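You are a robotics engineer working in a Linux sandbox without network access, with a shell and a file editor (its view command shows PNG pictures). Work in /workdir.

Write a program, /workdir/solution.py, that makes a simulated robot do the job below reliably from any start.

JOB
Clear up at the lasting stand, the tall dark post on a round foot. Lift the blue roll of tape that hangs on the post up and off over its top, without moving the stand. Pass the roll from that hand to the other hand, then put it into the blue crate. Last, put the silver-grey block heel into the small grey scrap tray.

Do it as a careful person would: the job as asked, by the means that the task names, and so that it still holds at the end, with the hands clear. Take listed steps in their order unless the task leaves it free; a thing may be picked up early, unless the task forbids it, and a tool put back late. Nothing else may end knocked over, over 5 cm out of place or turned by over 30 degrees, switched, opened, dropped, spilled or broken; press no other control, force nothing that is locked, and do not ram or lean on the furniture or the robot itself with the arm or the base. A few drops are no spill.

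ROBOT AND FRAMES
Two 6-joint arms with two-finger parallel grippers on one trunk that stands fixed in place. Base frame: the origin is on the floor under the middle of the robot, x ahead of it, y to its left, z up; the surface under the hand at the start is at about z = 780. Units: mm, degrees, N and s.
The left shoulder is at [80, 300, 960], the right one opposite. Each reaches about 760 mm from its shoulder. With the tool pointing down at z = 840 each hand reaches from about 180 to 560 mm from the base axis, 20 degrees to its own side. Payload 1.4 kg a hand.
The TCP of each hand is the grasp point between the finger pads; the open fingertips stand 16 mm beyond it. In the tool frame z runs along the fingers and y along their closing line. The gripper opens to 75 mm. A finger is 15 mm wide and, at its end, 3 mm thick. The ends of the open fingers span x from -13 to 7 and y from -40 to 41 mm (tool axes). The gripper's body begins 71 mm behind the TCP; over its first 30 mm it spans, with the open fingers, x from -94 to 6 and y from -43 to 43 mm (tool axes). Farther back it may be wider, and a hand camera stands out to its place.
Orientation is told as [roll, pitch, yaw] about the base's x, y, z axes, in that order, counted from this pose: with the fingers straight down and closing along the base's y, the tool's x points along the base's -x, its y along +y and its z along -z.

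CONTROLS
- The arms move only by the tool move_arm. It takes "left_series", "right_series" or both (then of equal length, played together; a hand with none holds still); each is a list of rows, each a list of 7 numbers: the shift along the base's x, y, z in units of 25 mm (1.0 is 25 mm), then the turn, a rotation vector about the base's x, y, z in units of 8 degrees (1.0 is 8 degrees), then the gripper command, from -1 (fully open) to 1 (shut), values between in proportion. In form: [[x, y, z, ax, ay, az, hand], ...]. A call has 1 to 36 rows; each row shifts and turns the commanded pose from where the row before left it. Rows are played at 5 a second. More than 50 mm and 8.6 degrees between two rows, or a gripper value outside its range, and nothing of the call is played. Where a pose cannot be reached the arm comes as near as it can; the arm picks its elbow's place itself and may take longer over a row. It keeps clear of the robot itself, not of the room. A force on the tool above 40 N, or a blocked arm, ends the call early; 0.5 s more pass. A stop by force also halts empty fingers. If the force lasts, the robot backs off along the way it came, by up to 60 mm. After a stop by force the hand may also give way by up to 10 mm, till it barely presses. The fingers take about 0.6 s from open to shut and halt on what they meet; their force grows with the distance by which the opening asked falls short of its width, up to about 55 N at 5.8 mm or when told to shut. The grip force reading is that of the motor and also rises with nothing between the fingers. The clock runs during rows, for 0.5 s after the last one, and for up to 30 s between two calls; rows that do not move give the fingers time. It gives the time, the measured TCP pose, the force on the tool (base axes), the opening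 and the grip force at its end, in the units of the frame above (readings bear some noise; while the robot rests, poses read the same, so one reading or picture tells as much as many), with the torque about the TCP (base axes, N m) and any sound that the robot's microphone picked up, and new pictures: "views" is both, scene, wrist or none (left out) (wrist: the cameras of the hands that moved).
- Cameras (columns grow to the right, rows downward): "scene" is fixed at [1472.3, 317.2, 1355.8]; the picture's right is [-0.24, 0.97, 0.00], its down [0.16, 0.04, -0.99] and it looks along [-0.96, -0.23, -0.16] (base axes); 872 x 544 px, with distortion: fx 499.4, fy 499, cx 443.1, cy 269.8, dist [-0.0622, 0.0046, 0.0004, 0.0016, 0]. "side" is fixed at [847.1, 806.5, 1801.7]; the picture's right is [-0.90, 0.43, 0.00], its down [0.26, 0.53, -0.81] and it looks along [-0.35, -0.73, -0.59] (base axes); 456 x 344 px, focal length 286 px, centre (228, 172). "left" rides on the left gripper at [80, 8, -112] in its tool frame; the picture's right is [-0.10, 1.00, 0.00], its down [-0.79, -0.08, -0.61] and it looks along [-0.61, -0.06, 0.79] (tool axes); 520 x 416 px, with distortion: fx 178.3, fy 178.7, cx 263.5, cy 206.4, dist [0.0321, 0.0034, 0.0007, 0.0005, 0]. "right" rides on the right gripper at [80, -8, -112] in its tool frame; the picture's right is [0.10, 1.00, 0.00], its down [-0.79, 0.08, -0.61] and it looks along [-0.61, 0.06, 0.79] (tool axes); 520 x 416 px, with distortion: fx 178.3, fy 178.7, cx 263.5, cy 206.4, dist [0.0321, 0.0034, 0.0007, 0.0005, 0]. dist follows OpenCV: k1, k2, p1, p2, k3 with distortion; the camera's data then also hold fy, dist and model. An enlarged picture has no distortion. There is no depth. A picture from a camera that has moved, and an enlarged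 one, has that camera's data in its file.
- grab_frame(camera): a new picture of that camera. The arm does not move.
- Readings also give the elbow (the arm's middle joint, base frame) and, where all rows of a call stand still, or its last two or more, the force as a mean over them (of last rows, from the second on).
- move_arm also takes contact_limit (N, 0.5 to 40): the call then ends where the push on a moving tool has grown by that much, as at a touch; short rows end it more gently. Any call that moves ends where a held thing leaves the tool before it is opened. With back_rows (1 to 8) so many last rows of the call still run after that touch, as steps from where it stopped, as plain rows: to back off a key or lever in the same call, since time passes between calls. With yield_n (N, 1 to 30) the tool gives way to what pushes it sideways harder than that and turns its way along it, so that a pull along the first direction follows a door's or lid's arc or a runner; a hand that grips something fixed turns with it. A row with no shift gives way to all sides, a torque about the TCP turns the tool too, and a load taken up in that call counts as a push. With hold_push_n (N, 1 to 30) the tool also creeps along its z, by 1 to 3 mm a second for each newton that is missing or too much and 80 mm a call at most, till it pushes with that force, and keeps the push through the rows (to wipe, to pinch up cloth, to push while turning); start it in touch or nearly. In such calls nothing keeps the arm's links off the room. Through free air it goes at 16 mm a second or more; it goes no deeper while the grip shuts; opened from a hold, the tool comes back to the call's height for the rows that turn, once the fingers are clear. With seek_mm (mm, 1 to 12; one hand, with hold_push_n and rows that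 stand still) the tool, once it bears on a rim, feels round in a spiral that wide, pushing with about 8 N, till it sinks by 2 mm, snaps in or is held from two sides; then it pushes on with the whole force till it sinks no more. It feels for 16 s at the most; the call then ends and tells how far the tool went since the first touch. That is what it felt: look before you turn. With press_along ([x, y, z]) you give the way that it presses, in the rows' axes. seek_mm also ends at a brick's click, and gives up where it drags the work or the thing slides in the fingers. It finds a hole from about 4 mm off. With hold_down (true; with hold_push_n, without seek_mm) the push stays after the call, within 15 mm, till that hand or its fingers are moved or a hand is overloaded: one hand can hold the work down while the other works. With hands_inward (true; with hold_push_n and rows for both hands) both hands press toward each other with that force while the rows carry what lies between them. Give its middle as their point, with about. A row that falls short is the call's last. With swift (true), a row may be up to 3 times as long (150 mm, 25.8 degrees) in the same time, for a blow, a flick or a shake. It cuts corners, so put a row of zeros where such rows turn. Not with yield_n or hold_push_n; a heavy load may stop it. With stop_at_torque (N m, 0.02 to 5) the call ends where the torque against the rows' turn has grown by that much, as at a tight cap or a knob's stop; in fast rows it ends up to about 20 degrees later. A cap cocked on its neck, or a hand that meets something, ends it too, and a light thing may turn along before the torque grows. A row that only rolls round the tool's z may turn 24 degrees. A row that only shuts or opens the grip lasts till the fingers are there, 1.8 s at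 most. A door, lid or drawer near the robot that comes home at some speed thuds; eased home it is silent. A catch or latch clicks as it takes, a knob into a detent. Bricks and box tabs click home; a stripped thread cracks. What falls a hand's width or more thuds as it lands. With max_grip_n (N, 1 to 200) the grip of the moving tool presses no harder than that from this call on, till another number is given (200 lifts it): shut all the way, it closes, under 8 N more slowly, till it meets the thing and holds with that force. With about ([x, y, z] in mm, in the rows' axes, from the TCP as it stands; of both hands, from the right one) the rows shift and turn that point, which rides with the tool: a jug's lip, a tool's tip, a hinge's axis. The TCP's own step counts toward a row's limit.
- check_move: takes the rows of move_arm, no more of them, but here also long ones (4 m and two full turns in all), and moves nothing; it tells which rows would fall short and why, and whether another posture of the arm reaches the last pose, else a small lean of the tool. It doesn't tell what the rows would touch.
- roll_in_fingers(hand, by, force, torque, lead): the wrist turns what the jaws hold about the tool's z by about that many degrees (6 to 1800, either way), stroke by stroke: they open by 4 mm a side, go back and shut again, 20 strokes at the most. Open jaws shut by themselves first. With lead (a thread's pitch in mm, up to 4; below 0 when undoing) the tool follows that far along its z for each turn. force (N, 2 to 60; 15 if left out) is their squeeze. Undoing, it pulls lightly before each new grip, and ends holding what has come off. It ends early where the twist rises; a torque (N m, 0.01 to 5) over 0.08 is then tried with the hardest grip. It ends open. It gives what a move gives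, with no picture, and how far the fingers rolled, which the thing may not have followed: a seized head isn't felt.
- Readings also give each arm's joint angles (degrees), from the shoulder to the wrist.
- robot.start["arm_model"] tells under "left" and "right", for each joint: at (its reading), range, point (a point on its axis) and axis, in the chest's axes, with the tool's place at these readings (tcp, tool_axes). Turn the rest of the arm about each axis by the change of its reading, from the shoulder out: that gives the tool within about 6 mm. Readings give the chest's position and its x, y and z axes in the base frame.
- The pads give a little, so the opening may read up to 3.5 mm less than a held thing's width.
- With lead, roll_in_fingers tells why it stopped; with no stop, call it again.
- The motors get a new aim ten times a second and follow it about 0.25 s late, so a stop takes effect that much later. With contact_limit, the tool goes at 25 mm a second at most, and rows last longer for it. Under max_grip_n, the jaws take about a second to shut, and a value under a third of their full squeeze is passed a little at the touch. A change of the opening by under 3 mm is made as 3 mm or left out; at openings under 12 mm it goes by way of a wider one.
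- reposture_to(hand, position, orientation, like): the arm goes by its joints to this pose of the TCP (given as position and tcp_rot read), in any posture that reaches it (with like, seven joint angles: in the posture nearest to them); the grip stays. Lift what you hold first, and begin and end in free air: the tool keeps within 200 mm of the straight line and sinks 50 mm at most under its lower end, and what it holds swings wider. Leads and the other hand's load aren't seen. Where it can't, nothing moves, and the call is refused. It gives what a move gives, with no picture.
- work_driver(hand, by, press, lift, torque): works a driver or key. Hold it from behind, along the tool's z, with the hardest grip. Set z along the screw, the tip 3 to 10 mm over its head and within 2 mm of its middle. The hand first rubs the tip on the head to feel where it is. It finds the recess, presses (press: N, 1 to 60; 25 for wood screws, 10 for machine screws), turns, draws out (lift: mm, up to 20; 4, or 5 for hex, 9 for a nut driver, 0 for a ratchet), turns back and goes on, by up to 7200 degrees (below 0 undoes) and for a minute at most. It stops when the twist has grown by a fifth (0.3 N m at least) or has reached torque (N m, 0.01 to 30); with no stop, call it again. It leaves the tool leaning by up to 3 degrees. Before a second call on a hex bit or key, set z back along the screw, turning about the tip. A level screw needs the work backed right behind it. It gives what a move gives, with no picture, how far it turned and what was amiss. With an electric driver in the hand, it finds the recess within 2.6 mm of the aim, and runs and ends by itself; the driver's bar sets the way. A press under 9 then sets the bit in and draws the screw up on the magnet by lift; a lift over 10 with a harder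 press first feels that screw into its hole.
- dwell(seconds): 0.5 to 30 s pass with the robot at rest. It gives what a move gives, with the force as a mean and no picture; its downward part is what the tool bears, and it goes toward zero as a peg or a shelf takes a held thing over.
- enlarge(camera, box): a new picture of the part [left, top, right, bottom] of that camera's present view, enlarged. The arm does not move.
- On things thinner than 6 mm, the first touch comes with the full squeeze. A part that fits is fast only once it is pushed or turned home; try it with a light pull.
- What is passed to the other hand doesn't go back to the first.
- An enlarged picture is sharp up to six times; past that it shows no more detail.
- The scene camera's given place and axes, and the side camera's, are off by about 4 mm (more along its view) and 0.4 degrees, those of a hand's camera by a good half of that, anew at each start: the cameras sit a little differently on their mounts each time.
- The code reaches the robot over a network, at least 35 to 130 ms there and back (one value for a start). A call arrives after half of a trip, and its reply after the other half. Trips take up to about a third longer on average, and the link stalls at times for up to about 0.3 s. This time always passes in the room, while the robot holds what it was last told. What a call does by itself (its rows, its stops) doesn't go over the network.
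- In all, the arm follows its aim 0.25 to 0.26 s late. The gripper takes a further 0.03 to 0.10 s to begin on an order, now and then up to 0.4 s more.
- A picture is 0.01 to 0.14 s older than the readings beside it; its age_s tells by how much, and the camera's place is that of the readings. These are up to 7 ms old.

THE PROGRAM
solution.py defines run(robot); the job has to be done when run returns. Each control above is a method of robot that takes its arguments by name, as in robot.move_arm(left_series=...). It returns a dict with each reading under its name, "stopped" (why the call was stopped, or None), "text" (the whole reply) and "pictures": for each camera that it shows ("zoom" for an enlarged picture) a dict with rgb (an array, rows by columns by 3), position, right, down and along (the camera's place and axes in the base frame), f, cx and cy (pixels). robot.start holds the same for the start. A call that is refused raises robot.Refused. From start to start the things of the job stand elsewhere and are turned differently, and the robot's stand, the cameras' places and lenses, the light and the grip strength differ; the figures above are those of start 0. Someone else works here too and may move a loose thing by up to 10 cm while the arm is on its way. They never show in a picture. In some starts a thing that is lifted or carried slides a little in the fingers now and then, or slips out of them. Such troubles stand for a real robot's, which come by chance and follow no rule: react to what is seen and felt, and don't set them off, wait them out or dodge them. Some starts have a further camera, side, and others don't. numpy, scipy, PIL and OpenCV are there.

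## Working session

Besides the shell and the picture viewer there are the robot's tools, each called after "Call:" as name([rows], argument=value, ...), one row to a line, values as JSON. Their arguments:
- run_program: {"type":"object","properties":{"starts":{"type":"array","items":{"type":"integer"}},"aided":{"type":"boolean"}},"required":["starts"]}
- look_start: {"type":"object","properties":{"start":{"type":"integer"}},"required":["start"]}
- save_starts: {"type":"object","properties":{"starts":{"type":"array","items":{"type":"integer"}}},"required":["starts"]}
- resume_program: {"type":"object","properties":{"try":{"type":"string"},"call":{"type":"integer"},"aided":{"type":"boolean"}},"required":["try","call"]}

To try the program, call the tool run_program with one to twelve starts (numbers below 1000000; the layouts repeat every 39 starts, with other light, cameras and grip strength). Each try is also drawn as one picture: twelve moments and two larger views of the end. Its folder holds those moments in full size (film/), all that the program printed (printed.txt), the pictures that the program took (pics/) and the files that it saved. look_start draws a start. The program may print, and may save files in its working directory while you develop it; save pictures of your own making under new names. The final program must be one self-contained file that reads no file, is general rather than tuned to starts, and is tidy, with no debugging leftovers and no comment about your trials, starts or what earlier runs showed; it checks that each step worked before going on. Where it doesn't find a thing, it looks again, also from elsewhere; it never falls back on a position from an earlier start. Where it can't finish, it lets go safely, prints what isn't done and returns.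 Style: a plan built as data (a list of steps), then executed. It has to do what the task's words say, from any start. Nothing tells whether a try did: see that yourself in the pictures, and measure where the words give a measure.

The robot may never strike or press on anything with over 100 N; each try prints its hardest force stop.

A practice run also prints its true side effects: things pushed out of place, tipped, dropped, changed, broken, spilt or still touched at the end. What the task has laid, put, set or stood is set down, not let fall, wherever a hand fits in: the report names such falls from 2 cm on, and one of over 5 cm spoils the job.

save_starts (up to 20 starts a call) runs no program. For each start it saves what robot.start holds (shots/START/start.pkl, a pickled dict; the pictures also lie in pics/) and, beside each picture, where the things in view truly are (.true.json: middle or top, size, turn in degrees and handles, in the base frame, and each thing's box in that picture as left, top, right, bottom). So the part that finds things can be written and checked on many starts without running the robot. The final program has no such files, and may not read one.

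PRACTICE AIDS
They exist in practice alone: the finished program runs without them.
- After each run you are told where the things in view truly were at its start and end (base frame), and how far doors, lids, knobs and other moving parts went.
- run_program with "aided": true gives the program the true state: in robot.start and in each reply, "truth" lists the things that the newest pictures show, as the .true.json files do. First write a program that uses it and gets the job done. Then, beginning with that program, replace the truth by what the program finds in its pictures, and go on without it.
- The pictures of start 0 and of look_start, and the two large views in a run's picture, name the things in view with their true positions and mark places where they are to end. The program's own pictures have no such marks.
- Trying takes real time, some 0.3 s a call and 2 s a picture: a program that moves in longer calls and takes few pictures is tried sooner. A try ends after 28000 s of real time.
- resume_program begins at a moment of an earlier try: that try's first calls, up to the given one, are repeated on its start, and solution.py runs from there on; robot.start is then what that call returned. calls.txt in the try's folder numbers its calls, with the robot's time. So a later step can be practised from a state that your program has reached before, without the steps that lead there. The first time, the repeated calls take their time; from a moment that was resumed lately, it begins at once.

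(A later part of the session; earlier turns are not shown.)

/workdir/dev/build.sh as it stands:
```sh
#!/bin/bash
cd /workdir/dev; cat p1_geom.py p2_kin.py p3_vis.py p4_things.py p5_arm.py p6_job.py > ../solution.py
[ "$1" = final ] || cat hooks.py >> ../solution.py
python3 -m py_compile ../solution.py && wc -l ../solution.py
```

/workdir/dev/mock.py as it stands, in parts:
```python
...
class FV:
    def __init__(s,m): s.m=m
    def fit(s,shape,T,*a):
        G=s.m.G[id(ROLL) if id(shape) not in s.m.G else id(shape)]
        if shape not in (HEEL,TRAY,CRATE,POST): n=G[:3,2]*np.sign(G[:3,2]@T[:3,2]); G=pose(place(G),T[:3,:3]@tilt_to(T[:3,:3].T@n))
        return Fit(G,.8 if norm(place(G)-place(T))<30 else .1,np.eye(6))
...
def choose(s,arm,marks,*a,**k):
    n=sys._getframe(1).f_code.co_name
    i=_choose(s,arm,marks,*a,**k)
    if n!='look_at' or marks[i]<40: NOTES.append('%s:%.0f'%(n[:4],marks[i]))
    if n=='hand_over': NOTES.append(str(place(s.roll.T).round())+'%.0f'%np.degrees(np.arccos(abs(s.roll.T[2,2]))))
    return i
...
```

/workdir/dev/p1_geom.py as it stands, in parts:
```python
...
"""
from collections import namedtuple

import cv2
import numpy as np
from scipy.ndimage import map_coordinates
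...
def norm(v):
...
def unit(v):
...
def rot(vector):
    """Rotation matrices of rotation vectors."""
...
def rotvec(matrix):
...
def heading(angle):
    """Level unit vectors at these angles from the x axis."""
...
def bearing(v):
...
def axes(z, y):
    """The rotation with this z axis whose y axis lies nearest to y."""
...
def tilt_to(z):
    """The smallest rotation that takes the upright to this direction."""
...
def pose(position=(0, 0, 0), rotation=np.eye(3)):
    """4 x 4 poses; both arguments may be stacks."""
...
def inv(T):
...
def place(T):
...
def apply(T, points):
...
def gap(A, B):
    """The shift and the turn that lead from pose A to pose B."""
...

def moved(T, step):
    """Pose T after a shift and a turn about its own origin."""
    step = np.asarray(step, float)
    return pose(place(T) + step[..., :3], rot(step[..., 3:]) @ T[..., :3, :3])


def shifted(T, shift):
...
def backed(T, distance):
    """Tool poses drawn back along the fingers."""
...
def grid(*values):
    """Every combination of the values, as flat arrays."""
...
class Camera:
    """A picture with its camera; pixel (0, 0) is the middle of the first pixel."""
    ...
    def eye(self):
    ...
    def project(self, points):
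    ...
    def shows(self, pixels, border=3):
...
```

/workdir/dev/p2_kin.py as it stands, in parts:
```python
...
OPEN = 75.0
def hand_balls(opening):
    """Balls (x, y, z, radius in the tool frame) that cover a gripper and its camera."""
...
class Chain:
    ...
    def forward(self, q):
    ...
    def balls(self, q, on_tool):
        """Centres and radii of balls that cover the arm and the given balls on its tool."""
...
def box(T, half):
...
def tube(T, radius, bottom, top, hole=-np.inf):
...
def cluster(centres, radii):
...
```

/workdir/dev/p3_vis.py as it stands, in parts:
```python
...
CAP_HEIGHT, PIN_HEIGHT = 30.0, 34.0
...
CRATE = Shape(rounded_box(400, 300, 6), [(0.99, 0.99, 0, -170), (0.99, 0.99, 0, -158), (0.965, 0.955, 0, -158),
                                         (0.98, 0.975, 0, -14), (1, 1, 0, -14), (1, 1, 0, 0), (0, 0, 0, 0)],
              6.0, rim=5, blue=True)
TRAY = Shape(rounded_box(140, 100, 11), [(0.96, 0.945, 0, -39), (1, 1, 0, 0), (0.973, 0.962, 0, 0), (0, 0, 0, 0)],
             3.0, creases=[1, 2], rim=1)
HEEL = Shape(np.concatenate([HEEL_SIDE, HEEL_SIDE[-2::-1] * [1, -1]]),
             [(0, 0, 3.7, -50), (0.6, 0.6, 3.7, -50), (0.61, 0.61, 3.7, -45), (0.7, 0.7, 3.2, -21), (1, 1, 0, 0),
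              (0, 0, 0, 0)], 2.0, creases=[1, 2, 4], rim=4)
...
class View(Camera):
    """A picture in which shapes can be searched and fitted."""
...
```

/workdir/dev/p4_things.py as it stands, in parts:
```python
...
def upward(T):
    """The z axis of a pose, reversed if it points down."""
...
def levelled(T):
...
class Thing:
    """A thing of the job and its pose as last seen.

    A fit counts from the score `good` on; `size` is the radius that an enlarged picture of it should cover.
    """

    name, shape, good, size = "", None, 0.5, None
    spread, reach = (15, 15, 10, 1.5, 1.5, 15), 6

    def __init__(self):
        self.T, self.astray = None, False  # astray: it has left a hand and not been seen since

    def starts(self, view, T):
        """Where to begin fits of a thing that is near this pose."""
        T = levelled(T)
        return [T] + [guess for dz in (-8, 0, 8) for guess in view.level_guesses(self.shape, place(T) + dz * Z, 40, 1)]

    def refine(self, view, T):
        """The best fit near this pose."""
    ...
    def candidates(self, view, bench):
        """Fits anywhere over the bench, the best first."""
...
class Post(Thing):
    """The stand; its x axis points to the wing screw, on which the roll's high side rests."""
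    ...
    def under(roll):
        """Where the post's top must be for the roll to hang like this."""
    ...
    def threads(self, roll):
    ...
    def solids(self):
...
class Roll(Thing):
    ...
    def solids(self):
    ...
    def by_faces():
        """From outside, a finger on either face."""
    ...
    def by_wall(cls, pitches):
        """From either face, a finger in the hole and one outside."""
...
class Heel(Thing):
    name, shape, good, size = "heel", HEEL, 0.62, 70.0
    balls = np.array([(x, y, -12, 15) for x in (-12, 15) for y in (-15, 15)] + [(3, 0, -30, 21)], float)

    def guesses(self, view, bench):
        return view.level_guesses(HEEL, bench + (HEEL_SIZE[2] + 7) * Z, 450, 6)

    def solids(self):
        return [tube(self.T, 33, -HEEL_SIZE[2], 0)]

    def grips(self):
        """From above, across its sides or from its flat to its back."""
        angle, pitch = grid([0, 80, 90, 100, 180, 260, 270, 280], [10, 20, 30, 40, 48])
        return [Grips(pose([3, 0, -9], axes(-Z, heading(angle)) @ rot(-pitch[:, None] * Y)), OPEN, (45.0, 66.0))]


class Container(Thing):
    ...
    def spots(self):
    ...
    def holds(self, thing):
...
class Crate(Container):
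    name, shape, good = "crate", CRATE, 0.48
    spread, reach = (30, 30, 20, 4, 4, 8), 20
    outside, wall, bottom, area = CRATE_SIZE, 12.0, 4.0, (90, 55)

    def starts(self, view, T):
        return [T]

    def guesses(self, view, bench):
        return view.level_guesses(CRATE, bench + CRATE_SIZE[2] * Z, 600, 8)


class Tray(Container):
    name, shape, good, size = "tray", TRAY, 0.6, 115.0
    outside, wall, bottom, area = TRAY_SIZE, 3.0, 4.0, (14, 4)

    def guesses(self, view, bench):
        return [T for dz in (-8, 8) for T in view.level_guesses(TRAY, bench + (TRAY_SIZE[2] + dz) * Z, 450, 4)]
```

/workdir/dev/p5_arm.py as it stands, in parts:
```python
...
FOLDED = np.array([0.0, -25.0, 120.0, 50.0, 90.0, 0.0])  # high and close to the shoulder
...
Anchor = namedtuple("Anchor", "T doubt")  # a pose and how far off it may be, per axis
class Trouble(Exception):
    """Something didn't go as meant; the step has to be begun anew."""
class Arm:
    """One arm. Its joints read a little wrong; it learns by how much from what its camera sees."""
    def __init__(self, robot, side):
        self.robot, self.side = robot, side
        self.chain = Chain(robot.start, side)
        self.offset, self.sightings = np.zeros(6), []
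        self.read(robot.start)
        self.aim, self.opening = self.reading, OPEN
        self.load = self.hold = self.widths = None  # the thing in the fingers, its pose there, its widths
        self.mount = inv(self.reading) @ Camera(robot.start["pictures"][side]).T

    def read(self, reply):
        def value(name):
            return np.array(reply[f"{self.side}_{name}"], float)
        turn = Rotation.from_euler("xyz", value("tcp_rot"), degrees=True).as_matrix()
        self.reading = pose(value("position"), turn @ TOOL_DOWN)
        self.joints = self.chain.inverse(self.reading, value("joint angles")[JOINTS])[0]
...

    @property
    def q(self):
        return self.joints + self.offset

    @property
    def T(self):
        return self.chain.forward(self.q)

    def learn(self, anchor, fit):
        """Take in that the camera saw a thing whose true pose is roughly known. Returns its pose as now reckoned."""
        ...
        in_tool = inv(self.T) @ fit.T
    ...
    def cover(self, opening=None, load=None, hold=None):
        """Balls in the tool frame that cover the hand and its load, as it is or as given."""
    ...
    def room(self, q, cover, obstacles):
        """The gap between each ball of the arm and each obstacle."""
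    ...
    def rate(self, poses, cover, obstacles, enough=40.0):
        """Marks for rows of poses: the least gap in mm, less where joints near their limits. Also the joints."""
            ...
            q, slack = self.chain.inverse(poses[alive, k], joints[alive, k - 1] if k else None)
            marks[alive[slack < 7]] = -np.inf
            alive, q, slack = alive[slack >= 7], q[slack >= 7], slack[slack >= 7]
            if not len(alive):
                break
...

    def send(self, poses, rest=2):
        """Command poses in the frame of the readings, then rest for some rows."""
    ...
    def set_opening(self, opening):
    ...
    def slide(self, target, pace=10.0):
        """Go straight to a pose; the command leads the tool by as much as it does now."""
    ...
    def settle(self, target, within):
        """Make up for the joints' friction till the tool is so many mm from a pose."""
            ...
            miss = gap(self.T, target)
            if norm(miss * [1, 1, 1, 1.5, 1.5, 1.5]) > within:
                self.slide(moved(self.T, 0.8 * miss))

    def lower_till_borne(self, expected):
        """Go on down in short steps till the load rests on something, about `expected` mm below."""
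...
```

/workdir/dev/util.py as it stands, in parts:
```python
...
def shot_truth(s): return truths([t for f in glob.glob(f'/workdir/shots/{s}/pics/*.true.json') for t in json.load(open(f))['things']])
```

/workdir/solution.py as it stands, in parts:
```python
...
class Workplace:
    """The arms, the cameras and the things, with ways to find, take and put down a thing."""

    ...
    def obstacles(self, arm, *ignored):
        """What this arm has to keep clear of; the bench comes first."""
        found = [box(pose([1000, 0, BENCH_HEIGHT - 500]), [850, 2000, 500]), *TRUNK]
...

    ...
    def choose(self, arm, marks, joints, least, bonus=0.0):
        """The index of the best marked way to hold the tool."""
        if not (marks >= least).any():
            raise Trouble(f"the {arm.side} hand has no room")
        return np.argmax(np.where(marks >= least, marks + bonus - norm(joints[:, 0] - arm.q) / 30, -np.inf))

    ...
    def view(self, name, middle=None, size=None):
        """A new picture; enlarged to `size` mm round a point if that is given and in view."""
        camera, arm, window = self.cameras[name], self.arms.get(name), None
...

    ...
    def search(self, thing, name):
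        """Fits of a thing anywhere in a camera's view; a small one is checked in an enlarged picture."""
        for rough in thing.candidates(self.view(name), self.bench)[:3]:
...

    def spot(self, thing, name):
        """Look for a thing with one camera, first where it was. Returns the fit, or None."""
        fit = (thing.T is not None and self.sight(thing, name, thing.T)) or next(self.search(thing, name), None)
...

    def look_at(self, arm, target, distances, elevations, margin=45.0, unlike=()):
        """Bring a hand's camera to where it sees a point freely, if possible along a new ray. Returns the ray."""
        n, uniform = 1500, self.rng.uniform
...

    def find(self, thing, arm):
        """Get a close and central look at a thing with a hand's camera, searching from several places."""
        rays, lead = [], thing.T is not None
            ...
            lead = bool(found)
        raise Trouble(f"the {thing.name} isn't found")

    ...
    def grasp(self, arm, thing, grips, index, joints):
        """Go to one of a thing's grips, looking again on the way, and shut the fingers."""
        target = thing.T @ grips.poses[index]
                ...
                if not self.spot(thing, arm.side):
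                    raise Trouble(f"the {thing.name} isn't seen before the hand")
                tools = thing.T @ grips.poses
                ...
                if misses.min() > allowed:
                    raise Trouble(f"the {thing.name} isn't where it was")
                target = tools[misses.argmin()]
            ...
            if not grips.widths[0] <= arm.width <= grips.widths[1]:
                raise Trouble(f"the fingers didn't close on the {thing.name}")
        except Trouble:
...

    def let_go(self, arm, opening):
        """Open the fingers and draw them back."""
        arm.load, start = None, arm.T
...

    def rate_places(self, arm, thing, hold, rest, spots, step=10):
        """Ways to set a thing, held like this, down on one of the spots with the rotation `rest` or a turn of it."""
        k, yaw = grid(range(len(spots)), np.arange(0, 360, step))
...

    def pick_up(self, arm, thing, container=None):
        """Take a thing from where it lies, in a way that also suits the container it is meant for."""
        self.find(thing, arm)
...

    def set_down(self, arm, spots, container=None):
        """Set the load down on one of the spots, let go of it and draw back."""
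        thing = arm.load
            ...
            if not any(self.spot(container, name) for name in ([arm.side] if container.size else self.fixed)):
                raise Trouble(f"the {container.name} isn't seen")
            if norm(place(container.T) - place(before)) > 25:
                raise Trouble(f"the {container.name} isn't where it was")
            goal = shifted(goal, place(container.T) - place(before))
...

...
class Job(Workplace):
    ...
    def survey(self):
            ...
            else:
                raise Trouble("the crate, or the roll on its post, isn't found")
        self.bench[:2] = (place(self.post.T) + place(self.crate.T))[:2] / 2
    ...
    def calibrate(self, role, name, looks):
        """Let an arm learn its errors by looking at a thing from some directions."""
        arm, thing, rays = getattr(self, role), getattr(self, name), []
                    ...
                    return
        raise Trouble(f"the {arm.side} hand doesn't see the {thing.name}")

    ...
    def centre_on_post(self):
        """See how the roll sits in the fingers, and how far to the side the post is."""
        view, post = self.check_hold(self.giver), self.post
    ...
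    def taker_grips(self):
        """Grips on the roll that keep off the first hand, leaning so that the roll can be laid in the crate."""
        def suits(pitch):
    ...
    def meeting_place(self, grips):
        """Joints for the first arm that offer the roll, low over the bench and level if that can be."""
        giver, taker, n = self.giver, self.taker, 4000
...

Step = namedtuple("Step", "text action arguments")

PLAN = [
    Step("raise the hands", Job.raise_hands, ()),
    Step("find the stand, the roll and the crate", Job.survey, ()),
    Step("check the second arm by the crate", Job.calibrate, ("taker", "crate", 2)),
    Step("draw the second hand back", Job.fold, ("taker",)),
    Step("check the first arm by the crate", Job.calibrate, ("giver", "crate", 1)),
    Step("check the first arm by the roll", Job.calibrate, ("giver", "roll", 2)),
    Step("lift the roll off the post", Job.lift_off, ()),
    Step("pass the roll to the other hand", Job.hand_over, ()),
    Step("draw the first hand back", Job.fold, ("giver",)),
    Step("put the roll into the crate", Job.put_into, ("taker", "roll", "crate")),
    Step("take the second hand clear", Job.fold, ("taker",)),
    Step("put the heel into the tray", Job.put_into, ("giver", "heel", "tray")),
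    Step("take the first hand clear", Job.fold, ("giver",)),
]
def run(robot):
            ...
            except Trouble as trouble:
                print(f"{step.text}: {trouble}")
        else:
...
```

View /workdir/v/a.png

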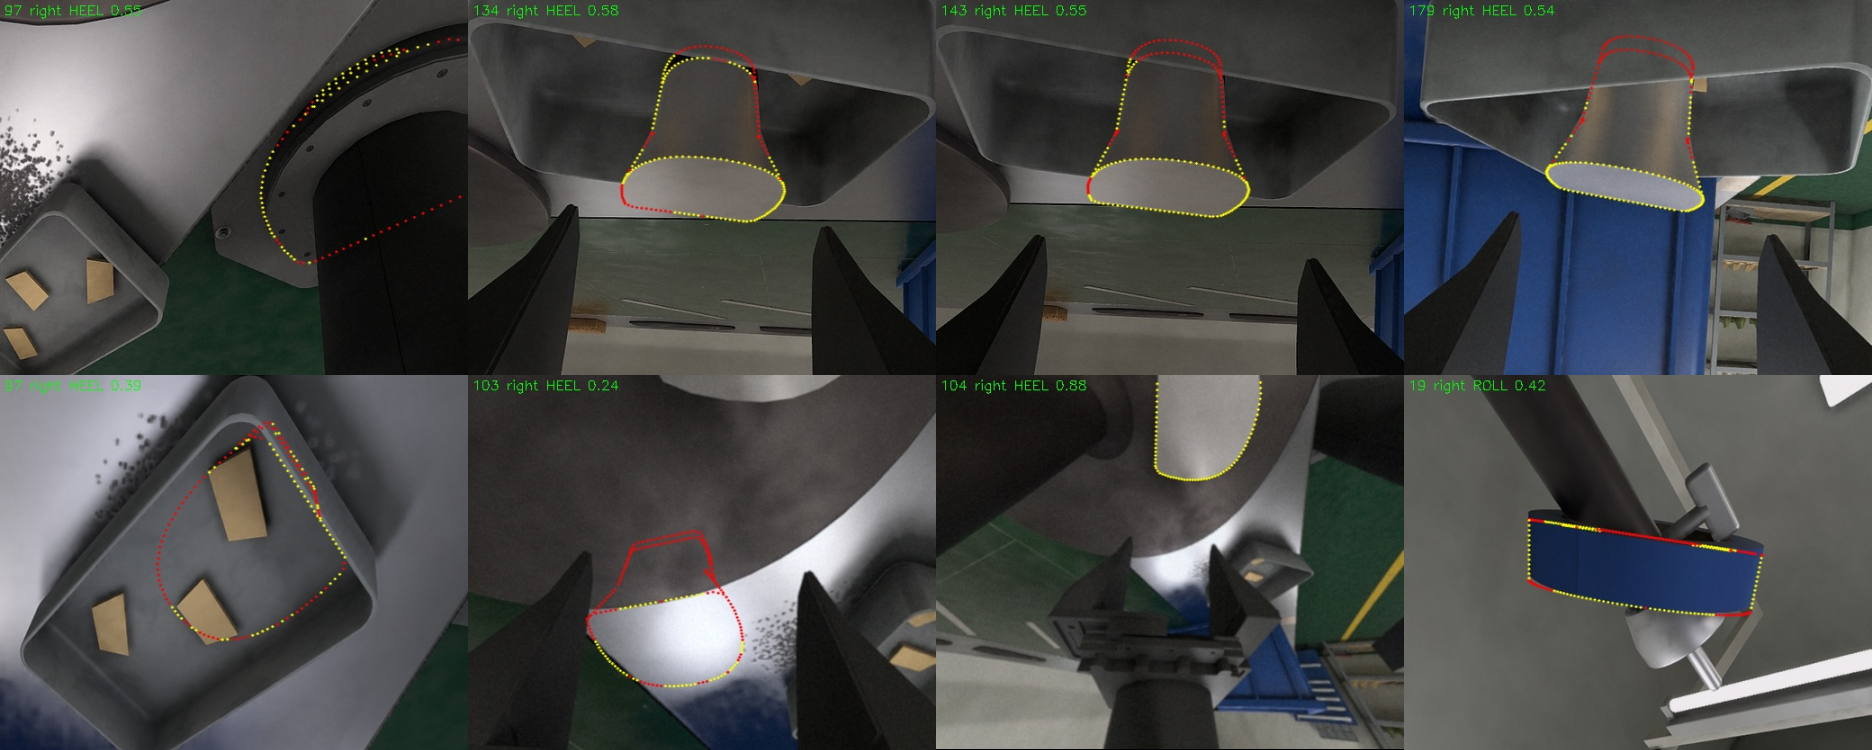

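```bash
cd /workdir/dev && cat > p6_job.py <<'E'
# ---------------------------------------------------------------- the robot at the bench

BENCH_HEIGHT = 780.0
GAZE = unit([-0.16, 0, 1])  # the middle of what a hand's camera sees past the fingers, in the tool frame
TRUNK = [box(pose([0, 0, 860]), [100, 400, 45]), tube(pose(), 45, 900, 1600)]
UNSEEN = box(pose([1420, 0, 1000]), [1000, 2000, 1000])  # shunned till the stand and the crate are found


def on_bench(point):
    return np.array([*point[:2], BENCH_HEIGHT])


class Workplace:
    """The arms, the cameras and the things, with ways to find, take and put down a thing."""

    def __init__(self, robot):
        self.robot, self.rng = robot, np.random.default_rng(0)
        self.arms = {side: Arm(robot, side) for side in ("left", "right")}
        self.things = self.post, self.roll, self.crate, self.heel, self.tray = Post(), Roll(), Crate(), Heel(), Tray()
        self.cameras = {name: Camera(picture) for name, picture in robot.start["pictures"].items()}
        self.fixed = [name for name in ("scene", "side") if name in self.cameras]
        self.bench = on_bench([550.0, 0.0])  # the middle of the work

    def obstacles(self, arm, *ignored):
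        """What this arm has to keep clear of; the bench comes first."""
        found = [box(pose([1000, 0, BENCH_HEIGHT - 500]), [850, 2000, 500]), *TRUNK]
        if self.post.T is None or self.crate.T is None:
            found.append(UNSEEN)
        for other in self.arms.values():
            if other is not arm and other not in ignored:
                found.append(cluster(*other.chain.balls(other.q, hand_balls(other.width))))
        for thing in self.things:
            if thing.known and thing is not arm.load and thing not in ignored:
                found += thing.solids()
        return found

    def travel(self, arm, joints, margin=40.0):
        arm.travel(joints, self.obstacles(arm), self.rng, margin)

    def choose(self, arm, marks, joints, least, bonus=0.0):
        """The index of the best marked way to hold the tool."""
        if not (marks >= least).any():
            raise Trouble(f"the {arm.side} hand has no room")
        return np.argmax(np.where(marks >= least, marks + bonus - norm(joints[:, 0] - arm.q) / 30, -np.inf))

    # ------------------------------------------------------------ seeing

    def view(self, name, middle=None, size=None):
        """A new picture; enlarged to `size` mm round a point if that is given and in view."""
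        camera, arm, window = self.cameras[name], self.arms.get(name), None
        if arm:
            camera.T = arm.T @ arm.mount
        if size:
            pixel, whole = camera.project(middle), np.array([camera.width, camera.height])
            half = camera.f * size / max((middle - camera.eye) @ camera.T[:3, 2], 1) * whole / camera.height
            if camera.shows(pixel) and half[1] < camera.height / 2:
                corner = np.clip(pixel - half, 0, whole - 2 * half)
                window = [int(v) for v in (*corner, *(corner + 2 * half))]
        if window:
            view = View(self.robot.enlarge(camera=name, box=window)["pictures"]["zoom"])
        else:
            view = View(self.robot.grab_frame(camera=name)["pictures"][name])
        if arm:
            view.T = arm.T @ inv(arm.reading) @ view.T
        return view

    def sight(self, thing, name, T, least):
        """The fit of a thing near this pose if it has the least score, else None."""
        fit = thing.refine(self.view(name, place(T), thing.size), T)
        return fit if fit.score >= least else None

    def search(self, thing, name):
        """Fits of a thing anywhere in a camera's view; a small one is checked in an enlarged picture."""
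        for rough in thing.candidates(self.view(name), self.bench)[:3]:
            if rough.score > 0.6 * thing.good:
                fit = self.sight(thing, name, rough.T, thing.good) if thing.size else rough
                if fit and fit.score >= thing.good:
                    yield fit

    def spot(self, thing, name):
        """Look for a thing with one camera, first where it was. Returns the fit, or None."""
        fit = (thing.known and self.sight(thing, name, thing.T, thing.fair)) or next(self.search(thing, name), None)
        if fit:
            thing.T, thing.astray = fit.T, False
        return fit

    def look_at(self, arm, target, distances, elevations, margin=45.0, unlike=()):
        """Bring a hand's camera to where it sees a point freely, if possible along a new ray. Returns the ray."""
        n, uniform = 1500, self.rng.uniform
        azimuth, elevation = bearing(target - arm.chain.base) + uniform(-80, 80, n), uniform(*elevations, n)
        across = heading(azimuth + 90)
        turn = rot(elevation[:, None] * across) @ axes(heading(azimuth), across) @ rot(uniform(-110, 110, (n, 1)) * Z)
        rays = turn @ GAZE
        eyes = target - rays * uniform(*distances, (n, 1))
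        obstacles = self.obstacles(arm)
        marks, joints = arm.rate(pose(eyes - turn @ place(arm.mount), turn)[:, None], arm.cover(), obstacles, margin)
        line = target + (eyes - target)[:, None] * np.linspace(0.35, 1, 15)[:, None]
        hidden = np.min([distance(line).min(-1) for distance in obstacles if distance is not UNSEEN], 0)
        bonus = np.minimum(hidden, 50) + sum(30 * np.minimum(norm(rays - ray), 0.8) for ray in unlike)
        best = self.choose(arm, marks, joints, margin / 2, bonus - norm(joints[:, 0] - arm.q) / 10)
        self.travel(arm, joints[best, 0], margin)
        return rays[best]

    def find(self, thing, arm):
        """Get a close and central look at a thing with a hand's camera, searching from several places."""
        last = [] if thing.T is None else [on_bench(place(thing.T))]
        haunts = cycle([*last, self.bench, on_bench(place(self.post.T)), place(self.crate.T)])
        rays, lead = [], thing.known
        for attempt in range(10):
            if not lead and attempt % 3 == 0:
                lead = any(self.spot(thing, name) for name in self.fixed)
            if lead:
                target, distances = place(thing.T), (220, 340)
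            else:
                target, distances = next(haunts) + attempt * self.rng.uniform(-15, 15, 3) * [1, 1, 0], (330, 480)
            elevations = (35, 75) if target[2] < BENCH_HEIGHT + 250 else (0, 35)
            rays.append(self.look_at(arm, target, distances, elevations, unlike=rays[-2:]))
            fit = self.spot(thing, arm.side)
            if fit and lead and norm(place(thing.T) - target) < 70:
                return fit
            lead = bool(fit)
        raise Trouble(f"the {thing.name} isn't found")

    def check_hold(self, arm):
        """See whether the load has slid or turned between the pads. Returns the picture."""
        thing, tool = arm.load, arm.T
        view = self.view(arm.side, place(thing.T), thing.size)
        fits = [view.fit(thing.shape, tool @ pose(rotation=rot(turn * Y)) @ arm.hold, (8, 2, 8, 2, 10, 2), 7, tool[:3, :3])
                for turn in (0, -16, 16)]
        fit = max(fits, key=lambda fit: fit.score + 0.08 * (fit is fits[0]))
        if fit.score >= thing.fair:
            thing.T, arm.hold = fit.T, inv(tool) @ fit.T
        return view

    def check_place(self, container, arm):
        """Look whether a container is still where it was. Returns how far it has been shifted."""
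        before, cameras = place(container.T), [arm.side, *self.fixed]
        if not any(self.spot(container, name) for name in (cameras if container.size else cameras[1:] + cameras[:1])):
            raise Trouble(f"the {container.name} isn't seen")
        return place(container.T) - before

    # ------------------------------------------------------------ handling

    def grasp(self, arm, thing, grips, index, joints):
        """Go to one of a thing's grips, looking again on the way, and shut the fingers."""
        def nearest_grip(near, allowed):
            tools = thing.T @ grips.poses
            misses = distance_of_poses(near, tools)
            if misses.min() > allowed:
                raise Trouble(f"the {thing.name} isn't where it was")
            return tools[misses.argmin()]

        target, way = thing.T @ grips.poses[index], []
        arm.set_opening(grips.opening)
        self.travel(arm, joints)
        try:
            for stations, allowed in (((65, 48, 35), 30), ((22, 10, 0), 10)):
                way.append(arm.T)
                if not self.spot(thing, arm.side):
                    raise Trouble(f"the {thing.name} isn't seen before the hand")
                target = nearest_grip(target, allowed)
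                for station in stations:
                    arm.slide(backed(target, station))
                arm.settle(backed(target, station), within=4)
            arm.set_opening(0)
            if not grips.widths[0] <= arm.width <= grips.widths[1]:
                raise Trouble(f"the fingers didn't close on the {thing.name}")
            if fit := self.sight(thing, arm.side, thing.T, thing.good):
                thing.T = fit.T
                nearest_grip(arm.T, 20)
        except Trouble:
            arm.set_opening(grips.opening)
            for T in reversed(way):
                arm.slide(T)
            raise
        arm.load, arm.hold, arm.widths = thing, inv(arm.T) @ thing.T, grips.widths

    def let_go(self, arm, opening):
        """Open the fingers and draw them back."""
        arm.load, start = None, arm.T
        arm.set_opening(opening)
        for station in (12, 30, 65):
            arm.slide(backed(start, station))

    def regroup(self):
        """Feel what the hands still hold; one that has lost its load is drawn back and opened."""
        for arm in self.arms.values():
            with suppress(Trouble):
                arm.send([])
            if arm.opening == 0 and not arm.load:
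                with suppress(Trouble):
                    tools = np.array([shifted(backed(arm.T, back), up * Z) for back, up in ((60, 0), (45, 30), (15, 45))])
                    marks, joints = arm.rate(tools[:, None], arm.cover(), self.obstacles(arm), 20)
                    arm.slide(tools[self.choose(arm, marks, joints, 0, [10, 5, 0])])
                arm.set_opening(OPEN)

    def rate_places(self, arm, thing, hold, rest, spots, step=10):
        """Ways to set a thing, held like this, down on one of the spots with the rotation `rest` or a turn of it."""
        k, yaw = grid(range(len(spots)), np.arange(0, 360, step))
        height = -(thing.shape.grid @ rest[2]).min()
        tools = pose(spots[k.astype(int)] + height * Z, rot(yaw[:, None] * Z) @ rest) @ inv(hold)
        obstacles = self.obstacles(arm, thing)
        rows = np.stack([shifted(tools, 60 * Z), tools, backed(tools, 65)], 1)
        hand = hand_balls(min(arm.width + 14, OPEN))
        opened, joints = arm.rate(rows, hand, obstacles[1:], 45)
        carried = arm.room(joints[:, 1], arm.cover(arm.width, thing, hold), obstacles[1:]).min(-1)
        over_bench = arm.room(joints[:, 1], hand[hand[:, 2] < -30], obstacles[:1]).min(-1)
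        marks = np.min([opened, carried, 1.5 * over_bench], 0)
        return tools, marks, joints, -norm(spots[k.astype(int)] - spots.mean(0)) / 12

    def pick_up(self, arm, thing, container=None):
        """Take a thing from where it lies, in a way that also suits the container it is meant for."""
        for grips in thing.grips():
            tools = thing.T @ grips.poses
            marks, joints = arm.rate(np.stack([backed(tools, 80), tools, shifted(tools, 50 * Z)], 1),
                                     hand_balls(grips.opening), self.obstacles(arm, thing))
            for k in np.argsort(-marks)[:12] if container else ():
                later = self.rate_places(arm, thing, inv(grips.poses[k]), thing.T[:3, :3], container.spots(), 20)[1]
                marks[k] = 100 + min(marks[k], max(later.max(), -3))
            marks -= 100 * bool(container)
            if marks.max() > -4:
                break
        index = self.choose(arm, marks, joints, -4)
        self.grasp(arm, thing, grips, index, joints[index, 0])
        arm.slide(shifted(arm.T, 50 * Z))

    def set_down(self, arm, spots, container=None):
        """Set the load down on one of the spots, let go of it and draw back."""
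        thing = arm.load
        self.check_hold(arm)
        options = []
        for lean in (0, 8, -8, 16, -16):
            rest = rot(lean * unit(np.cross(Z, arm.T[:3, 2]))) @ levelled(thing.T)[:3, :3]
            tools, marks, joints, bonus = self.rate_places(arm, thing, arm.hold, rest, spots)
            options.append((tools, marks, joints, bonus - abs(lean)))
            if marks.max() >= 10:
                break
        tools, marks, joints, bonus = map(np.concatenate, zip(*options))
        best = self.choose(arm, marks, joints, 2, bonus)
        goal = tools[best] @ arm.hold
        self.travel(arm, joints[best, 0])
        self.check_hold(arm)
        if distance_of_poses(tools[best], goal @ inv(arm.hold)) > 10:
            raise Trouble(f"the {thing.name} has slid in the fingers")
        shift = self.check_place(container, arm) if container else np.zeros(3)
        if norm(shift) > 25:
            raise Trouble(f"the {container.name} isn't where it was")
        target = shifted(goal, shift) @ inv(arm.hold)
        for height in (42, 28, 18):
            arm.slide(shifted(target, height * Z), pace=5)
        arm.lower_till_borne((place(arm.T) - place(target))[2])
        self.let_go(arm, min(max(arm.width + 14, 40), OPEN))


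# ---------------------------------------------------------------- the job's steps

class Job(Workplace):
    """Each step can be begun anew from wherever a trouble has left things."""

    LIFT = ((6, 0), (22, 0), (45, 6), (PIN_HEIGHT + 45, 15))  # the roll's heights over the cap, and its tilts there

    def __init__(self, robot):
        super().__init__(robot)
        self.giver = self.taker = None
        self.anchors, self.passed = {}, False

    def raise_hands(self):
        for arm in self.arms.values():
            if place(arm.T)[2] < BENCH_HEIGHT + 200:
                outward = heading(bearing(place(arm.T) - arm.chain.base) + 90)
                high = on_bench(place(arm.T)) + 260 * Z
                arm.slide(pose(high, rot(-28 * outward) @ axes(-Z, arm.T[:3, 1])), pace=15)
            arm.slide(arm.chain.forward(FOLDED), pace=20)

    def anchor(self, thing, name):
        """Note where a thing is, and how surely. A container stands level on the bench."""
        shift, lean = (7, 1.0) if name in self.fixed else (40, 5.0)
        if isinstance(thing, Container):
            thing.T = levelled(pose(on_bench(place(thing.T)) + thing.outside[2] * Z, thing.T[:3, :3]))
            self.anchors[thing] = Anchor(thing.T, np.array([shift, shift, 5, 0.2, 0.2, 0.2]))
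        else:
            self.anchors[thing] = Anchor(thing.T, np.array([shift] * 3 + [lean] * 3))

    def survey_with(self, name):
        if self.crate.T is None and self.spot(self.crate, name):
            self.anchor(self.crate, name)
        for roll in self.search(self.roll, name) if self.post.T is None else ():
            if self.sight(self.post, name, Post.under(roll.T), Post.good):
                self.roll.T, self.post.T = roll.T, Post.under(roll.T)
                self.anchor(self.roll, name)
                break
        return self.crate.T is not None and self.post.T is not None

    def survey(self):
        if not any(self.survey_with(name) for name in self.fixed):
            for height, y, side in ((400, -300, "right"), (120, 300, "left"), (400, 300, "left"), (120, -300, "right")):
                target = self.bench + [0, y, height] + self.rng.uniform(-60, 60, 3)
                self.look_at(self.arms[side], target, (350, 650), (-10, 50))
                found = self.survey_with(side)
                self.travel(self.arms[side], FOLDED)
                if found:
                    break
            else:
                raise Trouble("the crate, or the roll on its post, isn't found")
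        self.bench = on_bench((place(self.post.T) + place(self.crate.T)) / 2)
        sides = ("right", "left") if place(self.post.T)[1] < place(self.crate.T)[1] else ("left", "right")
        self.giver, self.taker = (self.arms[side] for side in sides)

    def calibrate(self, role, name, looks):
        """Let an arm learn its errors by looking at a thing from some directions."""
        arm, thing, rays = getattr(self, role), getattr(self, name), []
        where = ((380, 600), (25, 80)) if thing is self.crate else ((260, 360), (-5, 35))
        for _ in range(looks + 3):
            rays.append(self.look_at(arm, place(self.anchors[thing].T), *where, margin=70, unlike=rays[-1:]))
            for camera in self.fixed[:1] if thing is self.crate else ():
                if self.spot(thing, camera) and norm(place(thing.T) - place(self.anchors[thing].T)) > 25:
                    self.anchor(thing, camera)
            fit = self.spot(thing, arm.side)
            if fit and norm(place(fit.T) - place(self.anchors[thing].T)) < 80:
                thing.T = arm.learn(self.anchors[thing], fit)
                looks -= 1
                if not looks:
                    return
        raise Trouble(f"the {arm.side} hand doesn't see the {thing.name}")

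    def fold(self, role):
        self.travel(getattr(self, role), FOLDED)

    def over_post(self, hold, turn, height, tilt):
        """Tool poses that hold the roll, level and turned like this, round the post's axis; the hand's side dips."""
        fingers = (turn @ inv(hold)[..., :3, :3])[..., 2]
        return pose(place(self.post.T) + height * Z, rot(tilt * unit(np.cross(fingers, Z))) @ turn) @ inv(hold)

    def place_post(self):
        """The roll shows where the post is as long as it hangs as it did at first."""
        if upward(self.roll.T) @ upward(self.anchors[self.roll].T) > np.cos(np.radians(15)):
            self.post.T = Post.under(self.roll.T)

    def take_hanging_roll(self):
        arm, roll = self.giver, self.roll
        roll.T = pose(place(roll.T), tilt_to(upward(roll.T)))
        self.place_post()
        grips = roll.by_faces()
        hanging = roll.T @ grips.poses
        lifted = [self.over_post(inv(grips.poses), np.eye(3), *stage) for stage in ((-8, 0), *self.LIFT[1::2])]
        marks, joints = arm.rate(np.stack([backed(hanging, 90), hanging, *lifted], 1),
                                 hand_balls(grips.opening), self.obstacles(arm, roll))
        index = self.choose(arm, marks, joints, 0)
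        self.grasp(arm, roll, grips, index, joints[index, 0])
        self.place_post()

    def centre_on_post(self):
        """See how the roll sits in the fingers, and how far to the side the post is."""
        view, post = self.check_hold(self.giver), self.post
        fit = post.refine(view, post.T)
        if fit.score >= post.good:
            side = unit(np.cross(Z, place(post.T) - view.eye))
            post.T = shifted(post.T, side * np.clip((place(fit.T) - place(post.T)) @ side, -6, 6))

    def unthread(self):
        """Swing the roll level about its high side, then lift it over the cap and the pin."""
        arm, roll, post = self.giver, self.roll, self.post
        self.centre_on_post()
        tilt, first = rotvec(tilt_to(upward(roll.T))), place(roll.T) - place(post.T)
        last = np.array([0, 0, max(first[2], -8)])
        for share in (0.15, 0.35, 0.55, 0.78, 1.0):
            rise = 1 - np.sinc(norm(tilt) * (1 - share) / 180) * (1 - share) / np.sinc(norm(tilt) / 180)
            middle = place(post.T) + first + (last - first) * [share, share, rise]
            arm.slide(pose(middle, rot(tilt * (1 - share)) @ levelled(roll.T)[:3, :3]) @ inv(arm.hold), pace=5)
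            if share in (0.55, 1.0):
                self.centre_on_post()
        turn = levelled(roll.T)[:3, :3]
        for height, dip in self.LIFT:
            if height > last[2]:
                arm.slide(self.over_post(arm.hold, turn, height, dip), pace=7)

    def lift_off(self):
        """Get the roll into the first hand and clear of the post, wherever it is by now."""
        arm, roll = self.giver, self.roll
        if not arm.load:
            if not roll.known or not self.post.threads(roll):
                self.find(roll, arm)
            if self.post.threads(roll):
                self.take_hanging_roll()
            else:
                self.pick_up(arm, roll)
        if self.post.threads(roll):
            self.unthread()
        self.check_hold(arm)
        if self.post.threads(roll):
            raise Trouble("the roll is still round the post")

    def taker_grips(self):
        """Grips on the roll that keep off the first hand, leaning so that the roll can be laid in the crate."""
        def suits(pitch):
            grips = self.roll.by_wall([pitch])
            hold = inv(grips.poses[grips.poses[:, 2, 2].argmin()])
            return min(self.rate_places(self.taker, self.roll, hold, np.eye(3), self.crate.spots(), 20)[1].max(), 25)
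        grips = self.roll.by_wall([max((28, 35, 20, 42, 47), key=suits)])
        first, second = hand_balls(55), hand_balls(grips.opening)
        distance = cluster(apply(inv(self.giver.hold), first[:, :3]), first[:, 3])
        apart = np.min([(distance(apply(backed(grips.poses, back), second[:, :3])) - second[:, 3]).min(-1)
                        for back in (0, 40, 80)], 0)
        return grips._replace(poses=grips.poses[apart >= min(20, apart.max() - 3)])

    def meeting_place(self, grips):
        """Joints for the first arm that offer the roll, low over the bench and level if that can be."""
        giver, taker, n = self.giver, self.taker, 4000
        low, high = self.bench + [-150, -220, 110], self.bench + [40, 220, 350]
        turns = rot(self.rng.normal(0, 1, (n, 3)) * self.rng.choice([0, 15, 90], (n, 1)))
        rolls = pose(self.rng.uniform(low, high, (n, 3)),
                     turns @ rot(self.rng.uniform(-180, 180, (n, 1)) * Z) @ levelled(self.roll.T)[:3, :3])
        for scatter in (1.0, 0.6, 0.3, 0.0):
            marks, offering = giver.rate((rolls @ inv(giver.hold))[:, None], giver.cover(), self.obstacles(giver, taker))
            which = self.rng.choice(np.argsort(-marks)[:max((marks > 5).sum(), 1)], 3000)
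            rolls, marks, offering = rolls[which], marks[which], offering[which]
            tools = rolls @ grips.poses[self.rng.integers(len(grips.poses), size=len(which))]
            taking, joints = taker.rate(np.stack([backed(tools, 80), tools], 1), hand_balls(grips.opening),
                                        self.obstacles(taker, giver, self.roll))
            between = taker.room(joints[:, 1], hand_balls(grips.opening),
                                 [cluster(*giver.chain.balls(offering[:, 0], hand_balls(55)))]).min(-1)
            marks = np.min([marks, taking, between + 20], 0)
            bonus = -norm((place(rolls) - self.bench) * [1, 0.5, 1]) / 20 - 20 * norm(rolls[:, :2, 2])
            if not scatter:
                return offering[self.choose(giver, marks, offering, 10, bonus), 0]
            parents = rolls[np.argsort(-marks - bonus)[:20]].repeat(20, 0)
            rolls = moved(parents, scatter * self.rng.normal(0, [25, 25, 25, 6, 6, 12], (len(parents), 6)))
            rolls[:, :3, 3] = np.clip(place(rolls), low, high)

    def offer_and_take(self):
        giver, taker, roll = self.giver, self.taker, self.roll
        self.travel(giver, self.meeting_place(self.taker_grips()))
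        self.check_hold(giver)
        grips = self.taker_grips()
        tools = roll.T @ grips.poses
        marks, joints = taker.rate(np.stack([backed(tools, 80), tools], 1), hand_balls(grips.opening),
                                   self.obstacles(taker, roll))
        index = self.choose(taker, marks, joints, 3)
        self.grasp(taker, roll, grips, index, joints[index, 0])

    def hand_over(self):
        """Pass the roll; from then on it is the second hand's, even if it has to be picked up again."""
        if self.passed:
            return
        if not self.taker.load:
            if norm(self.taker.q - FOLDED) > 15:
                self.fold("taker")
            if not self.giver.load:
                self.lift_off()
            self.offer_and_take()
        self.passed = True
        self.let_go(self.giver, 55)
        self.taker.send([])

    def find_tray(self):
        """Find the tray, and let the first arm learn the bench's height and level from it."""
        fit = self.find(self.tray, self.giver)
        self.anchor(self.tray, self.giver.side)
        self.tray.T = self.giver.learn(self.anchors[self.tray], fit)

    def put_into(self, role, name, container_name):
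        arm, thing, container = (getattr(self, key) for key in (role, name, container_name))
        if not arm.load:
            self.find(thing, arm)
            if container.holds(thing):
                self.check_place(container, arm)
        if arm.load or not container.holds(thing):
            if not arm.load:
                self.pick_up(arm, thing, container)
            self.set_down(arm, container.spots(), container)
            if not self.spot(thing, arm.side):
                self.find(thing, arm)
            self.check_place(container, arm)
        if not container.holds(thing):
            raise Trouble(f"the {thing.name} isn't in the {container.name}")

    def put_aside(self, arm):
        """Set down what a hand holds: back on the post if it is still round it, else on a free spot."""
        if arm.load is self.roll and self.post.threads(self.roll):
            arm.lower_till_borne(max((place(self.roll.T) - place(self.anchors[self.roll].T))[2], 0))
            self.let_go(arm, 55)
        elif arm.load:
            for thing in (self.tray, self.heel):
                if not thing.known:
                    any(self.spot(thing, name) for name in self.fixed)
            x, y = grid([-120, -60, 0], np.arange(-300, 301, 50))
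            self.set_down(arm, self.bench + np.column_stack([x, y, 0 * x]))


Step = namedtuple("Step", "text action arguments")

PLAN = [
    Step("raise the hands", Job.raise_hands, ()),
    Step("find the stand, the roll and the crate", Job.survey, ()),
    Step("check the second arm by the crate", Job.calibrate, ("taker", "crate", 2)),
    Step("draw the second hand back", Job.fold, ("taker",)),
    Step("check the first arm by the crate", Job.calibrate, ("giver", "crate", 1)),
    Step("check the first arm by the roll", Job.calibrate, ("giver", "roll", 2)),
    Step("lift the roll off the post", Job.lift_off, ()),
    Step("pass the roll to the other hand", Job.hand_over, ()),
    Step("draw the first hand back", Job.fold, ("giver",)),
    Step("put the roll into the crate", Job.put_into, ("taker", "roll", "crate")),
    Step("take the second hand clear", Job.fold, ("taker",)),
    Step("find the tray", Job.find_tray, ()),
    Step("put the heel into the tray", Job.put_into, ("giver", "heel", "tray")),
    Step("take the first hand clear", Job.fold, ("giver",)),
]
TRIES = 6


def carry_out(job, step, tries=TRIES):
    """Try a step till it works. Returns whether it did."""
    for _ in range(tries):
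        try:
            step.action(job, *step.arguments)
            return True
        except (Trouble, job.robot.Refused) as trouble:
            print(f"{step.text}: {trouble}")
            with suppress(Trouble, job.robot.Refused):
                job.regroup()
    return False


def run(robot):
    job = Job(robot)
    for index, step in enumerate(PLAN):
        if not carry_out(job, step):
            for arm in job.arms.values():
                carry_out(job, Step(f"free the {arm.side} hand", Job.put_aside, (arm,)), 3)
                carry_out(job, Step(f"take the {arm.side} hand clear", Job.travel, (arm, FOLDED)), 2)
            print("Not done:", "; ".join(left.text for left in PLAN[index:]))
            return
    print("Done: the roll is in the crate and the heel in the tray.")
E
python3 - <<'E'
def sub(f,a,b):
    s=open(f).read(); assert s.count(a)==1,(f,a,s.count(a)); open(f,'w').write(s.replace(a,b))
sub('p1_geom.py','from collections import namedtuple\n','from collections import namedtuple\nfrom contextlib import suppress\nfrom itertools import cycle\n')
sub('p1_geom.py','''def moved(T, step):''','''def distance_of_poses(A, B):
    """In mm, with a turn counted by what it does 40 mm from its axis."""
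    return norm(gap(A, B) * [1, 1, 1, 0.7, 0.7, 0.7])


def moved(T, step):''')
sub('p4_things.py','''    A fit counts from the score `good` on; `size` is the radius that an enlarged picture of it should cover.
    """

    name, shape, good, size = "", None, 0.5, None
''','''    A fit counts from the score `good` on, or from `fair` on where the thing is expected;
    `size` is the radius that an enlarged picture of it should cover.
    """

    name, shape, good, fair, size = "", None, 0.5, 0.5, None
''')
sub('p4_things.py','''    def starts(self, view, T):
        """Where to begin''','''    @property
    def known(self):
        return self.T is not None and not self.astray

    def starts(self, view, T):
        """Where to begin''')
sub('p4_things.py','''"heel", HEEL, 0.62, 70.0
''','''"heel", HEEL, 0.62, 70.0
    spread = (15, 15, 10, 4, 4, 15)
''')
sub('p4_things.py','name, shape, good = "crate", CRATE, 0.48','name, shape, good, fair = "crate", CRATE, 0.48, 0.45')
sub('p4_things.py','name, shape, good, size = "tray", TRAY, 0.6, 115.0','name, shape, good, fair, size = "tray", TRAY, 0.6, 0.52, 115.0')
sub('p5_arm.py','import' if False else 'norm(miss * [1, 1, 1, 1.5, 1.5, 1.5])','norm(miss * [1, 1, 1, 1.5, 1.5, 1.5])')
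E
./build.sh; python3 - <<'E'
import sys; sys.path.append('/workdir/dev')
import os; os.chdir('/workdir/dev')
exec(open('util.py').read())
seen={}
for n in range(39):
    G=shot_truth(n); seen.setdefault(tuple(place(G['post'])[:2].round()),[]).append(n)
print(seen)
E
```

```text
1488 ../solution.py
{(np.float64(561.0), np.float64(-245.0)): [0, 9, 11, 15], (np.float64(511.0), np.float64(-345.0)): [1, 2, 4, 7, 8, 10, 12, 13, 16, 17, 18, 21, 22, 23, 25, 29, 30, 32, 38], (np.float64(611.0), np.float64(-295.0)): [3], (np.float64(561.0), np.float64(-345.0)): [5, 31], (np.float64(511.0), np.float64(-445.0)): [6, 27], (np.float64(561.0), np.float64(-295.0)): [14, 26], (np.float64(511.0), np.float64(-395.0)): [19, 20], (np.float64(561.0), np.float64(-445.0)): [24], (np.float64(611.0), np.float64(-345.0)): [28, 36], (np.float64(561.0), np.float64(-395.0)): [33, 34, 37], (np.float64(611.0), np.float64(-395.0)): [35]}
```

```bash
cd /workdir/dev && sed -i 's/def fit(s,shape,T,\*a):/def fit(s,shape,T,*a):/' mock.py && (OMP_NUM_THREADS=1 python3 mock.py 0 3 6 19 24 > m0.txt 2>&1 & OMP_NUM_THREADS=1 python3 mock.py 1 5 14 28 33 35 > m1.txt 2>&1; wait; cat m0.txt m1.txt | cut -c1-260)
```

```text
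Done: the roll is in the crate and the heel in the tray.
0 18s rows 758 calls 92 pics 42 take:12 meet:40 offe:34 set_:29 pick:15 set_:15
Done: the roll is in the crate and the heel in the tray.
3 16s rows 749 calls 92 pics 42 take:12 meet:40 offe:34 set_:14 pick:17 set_:17
Done: the roll is in the crate and the heel in the tray.
6 16s rows 703 calls 92 pics 42 take:12 meet:40 offe:40 set_:29 pick:16 set_:16
Done: the roll is in the crate and the heel in the tray.
19 16s rows 719 calls 92 pics 42 take:12 meet:40 offe:40 set_:31 pick:17 set_:16
Done: the roll is in the crate and the heel in the tray.
24 15s rows 739 calls 92 pics 42 take:12 meet:40 offe:40 set_:25 pick:16 set_:16
Done: the roll is in the crate and the heel in the tray.
1 17s rows 735 calls 92 pics 42 take:12 meet:40 offe:40 set_:30 pick:15 set_:16
Done: the roll is in the crate and the heel in the tray.
5 16s rows 737 calls 92 pics 42 take:12 meet:40 offe:40 set_:30 pick:16 set_:16
Done: the roll is in the crate and the heel in the tray.
14 15s rows 752 calls 92 pics 42 take:12 meet:40 offe:40 set_:30 pick:15 set_:17
Done: the roll is in the crate and the heel in the tray.
28 16s rows 767 calls 93 pics 42 take:12 meet:40 offe:39 set_:7 pick:13 set_:13
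Done: the roll is in the crate and the heel in the tray.
33 15s rows 716 calls 91 pics 42 take:12 meet:40 offe:40 set_:26 pick:15 set_:17
Done: the roll is in the crate and the heel in the tray.
35 16s rows 768 calls 93 pics 42 take:12 meet:40 offe:39 set_:8 pick:13 set_:13
```

```bash
cd /workdir/dev && python3 - <<'E'
def sub(f,a,b):
    s=open(f).read(); assert s.count(a)==1,(f,a,s.count(a)); open(f,'w').write(s.replace(a,b))
sub('p6_job.py','''        return np.argmax(np.where(marks >= least, marks + bonus - norm(joints[:, 0] - arm.q) / 30, -np.inf))''',
'''        ease = np.minimum(arm.chain.slack(joints).min(-1), 50) / 5 - norm(joints[:, 0] - arm.q) / 30
        return np.argmax(np.where(marks >= least, marks + bonus + ease, -np.inf))''')
sub('p5_arm.py','''            marks[alive[slack < 7]] = -np.inf
            alive, q, slack = alive[slack >= 7], q[slack >= 7], slack[slack >= 7]
''','''            reached = slack >= 4
            marks[alive[~reached]] = -np.inf
            alive, q, slack = alive[reached], q[reached], slack[reached]
''')
sub('p4_things.py','4.0, (90, 55)','4.0, (118, 58)')
sub('mock.py',"NOTES.append('%s:%.0f'%(n[:4],marks[i]))","NOTES.append('%s:%.0f/%.0f'%(n[:4],marks[i],arm.chain.slack(a[0][i]).min()))")
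E
(OMP_NUM_THREADS=1 python3 mock.py 0 3 6 24 > m0.txt 2>&1 & OMP_NUM_THREADS=1 python3 mock.py 1 28 35 > m1.txt 2>&1; wait; cat m0.txt m1.txt | grep -v Done | cut -c1-260)
```

```text
0 16s rows 740 calls 91 pics 42 take:12/36 meet:40/67 offe:36/96 set_:25/43 pick:15/115 set_:13/62
3 15s rows 749 calls 93 pics 42 take:12/62 meet:40/59 offe:39/42 set_:11/22 pick:17/94 set_:17/58
6 15s rows 699 calls 92 pics 42 take:12/58 meet:40/63 offe:40/53 set_:39/39 pick:16/128 set_:16/130
24 16s rows 739 calls 92 pics 42 take:12/58 meet:40/74 offe:40/60 set_:20/35 pick:16/130 set_:16/55
1 16s rows 718 calls 91 pics 42 take:12/53 meet:40/52 offe:38/39 set_:29/44 pick:15/106 set_:15/69
28 17s rows 764 calls 91 pics 42 take:12/71 meet:40/64 offe:34/43 set_:7/11 pick:13/52 set_:9/48
35 16s rows 763 calls 93 pics 42 take:12/50 meet:40/53 offe:40/43 set_:4/7 pick:13/64 set_:9/50
```

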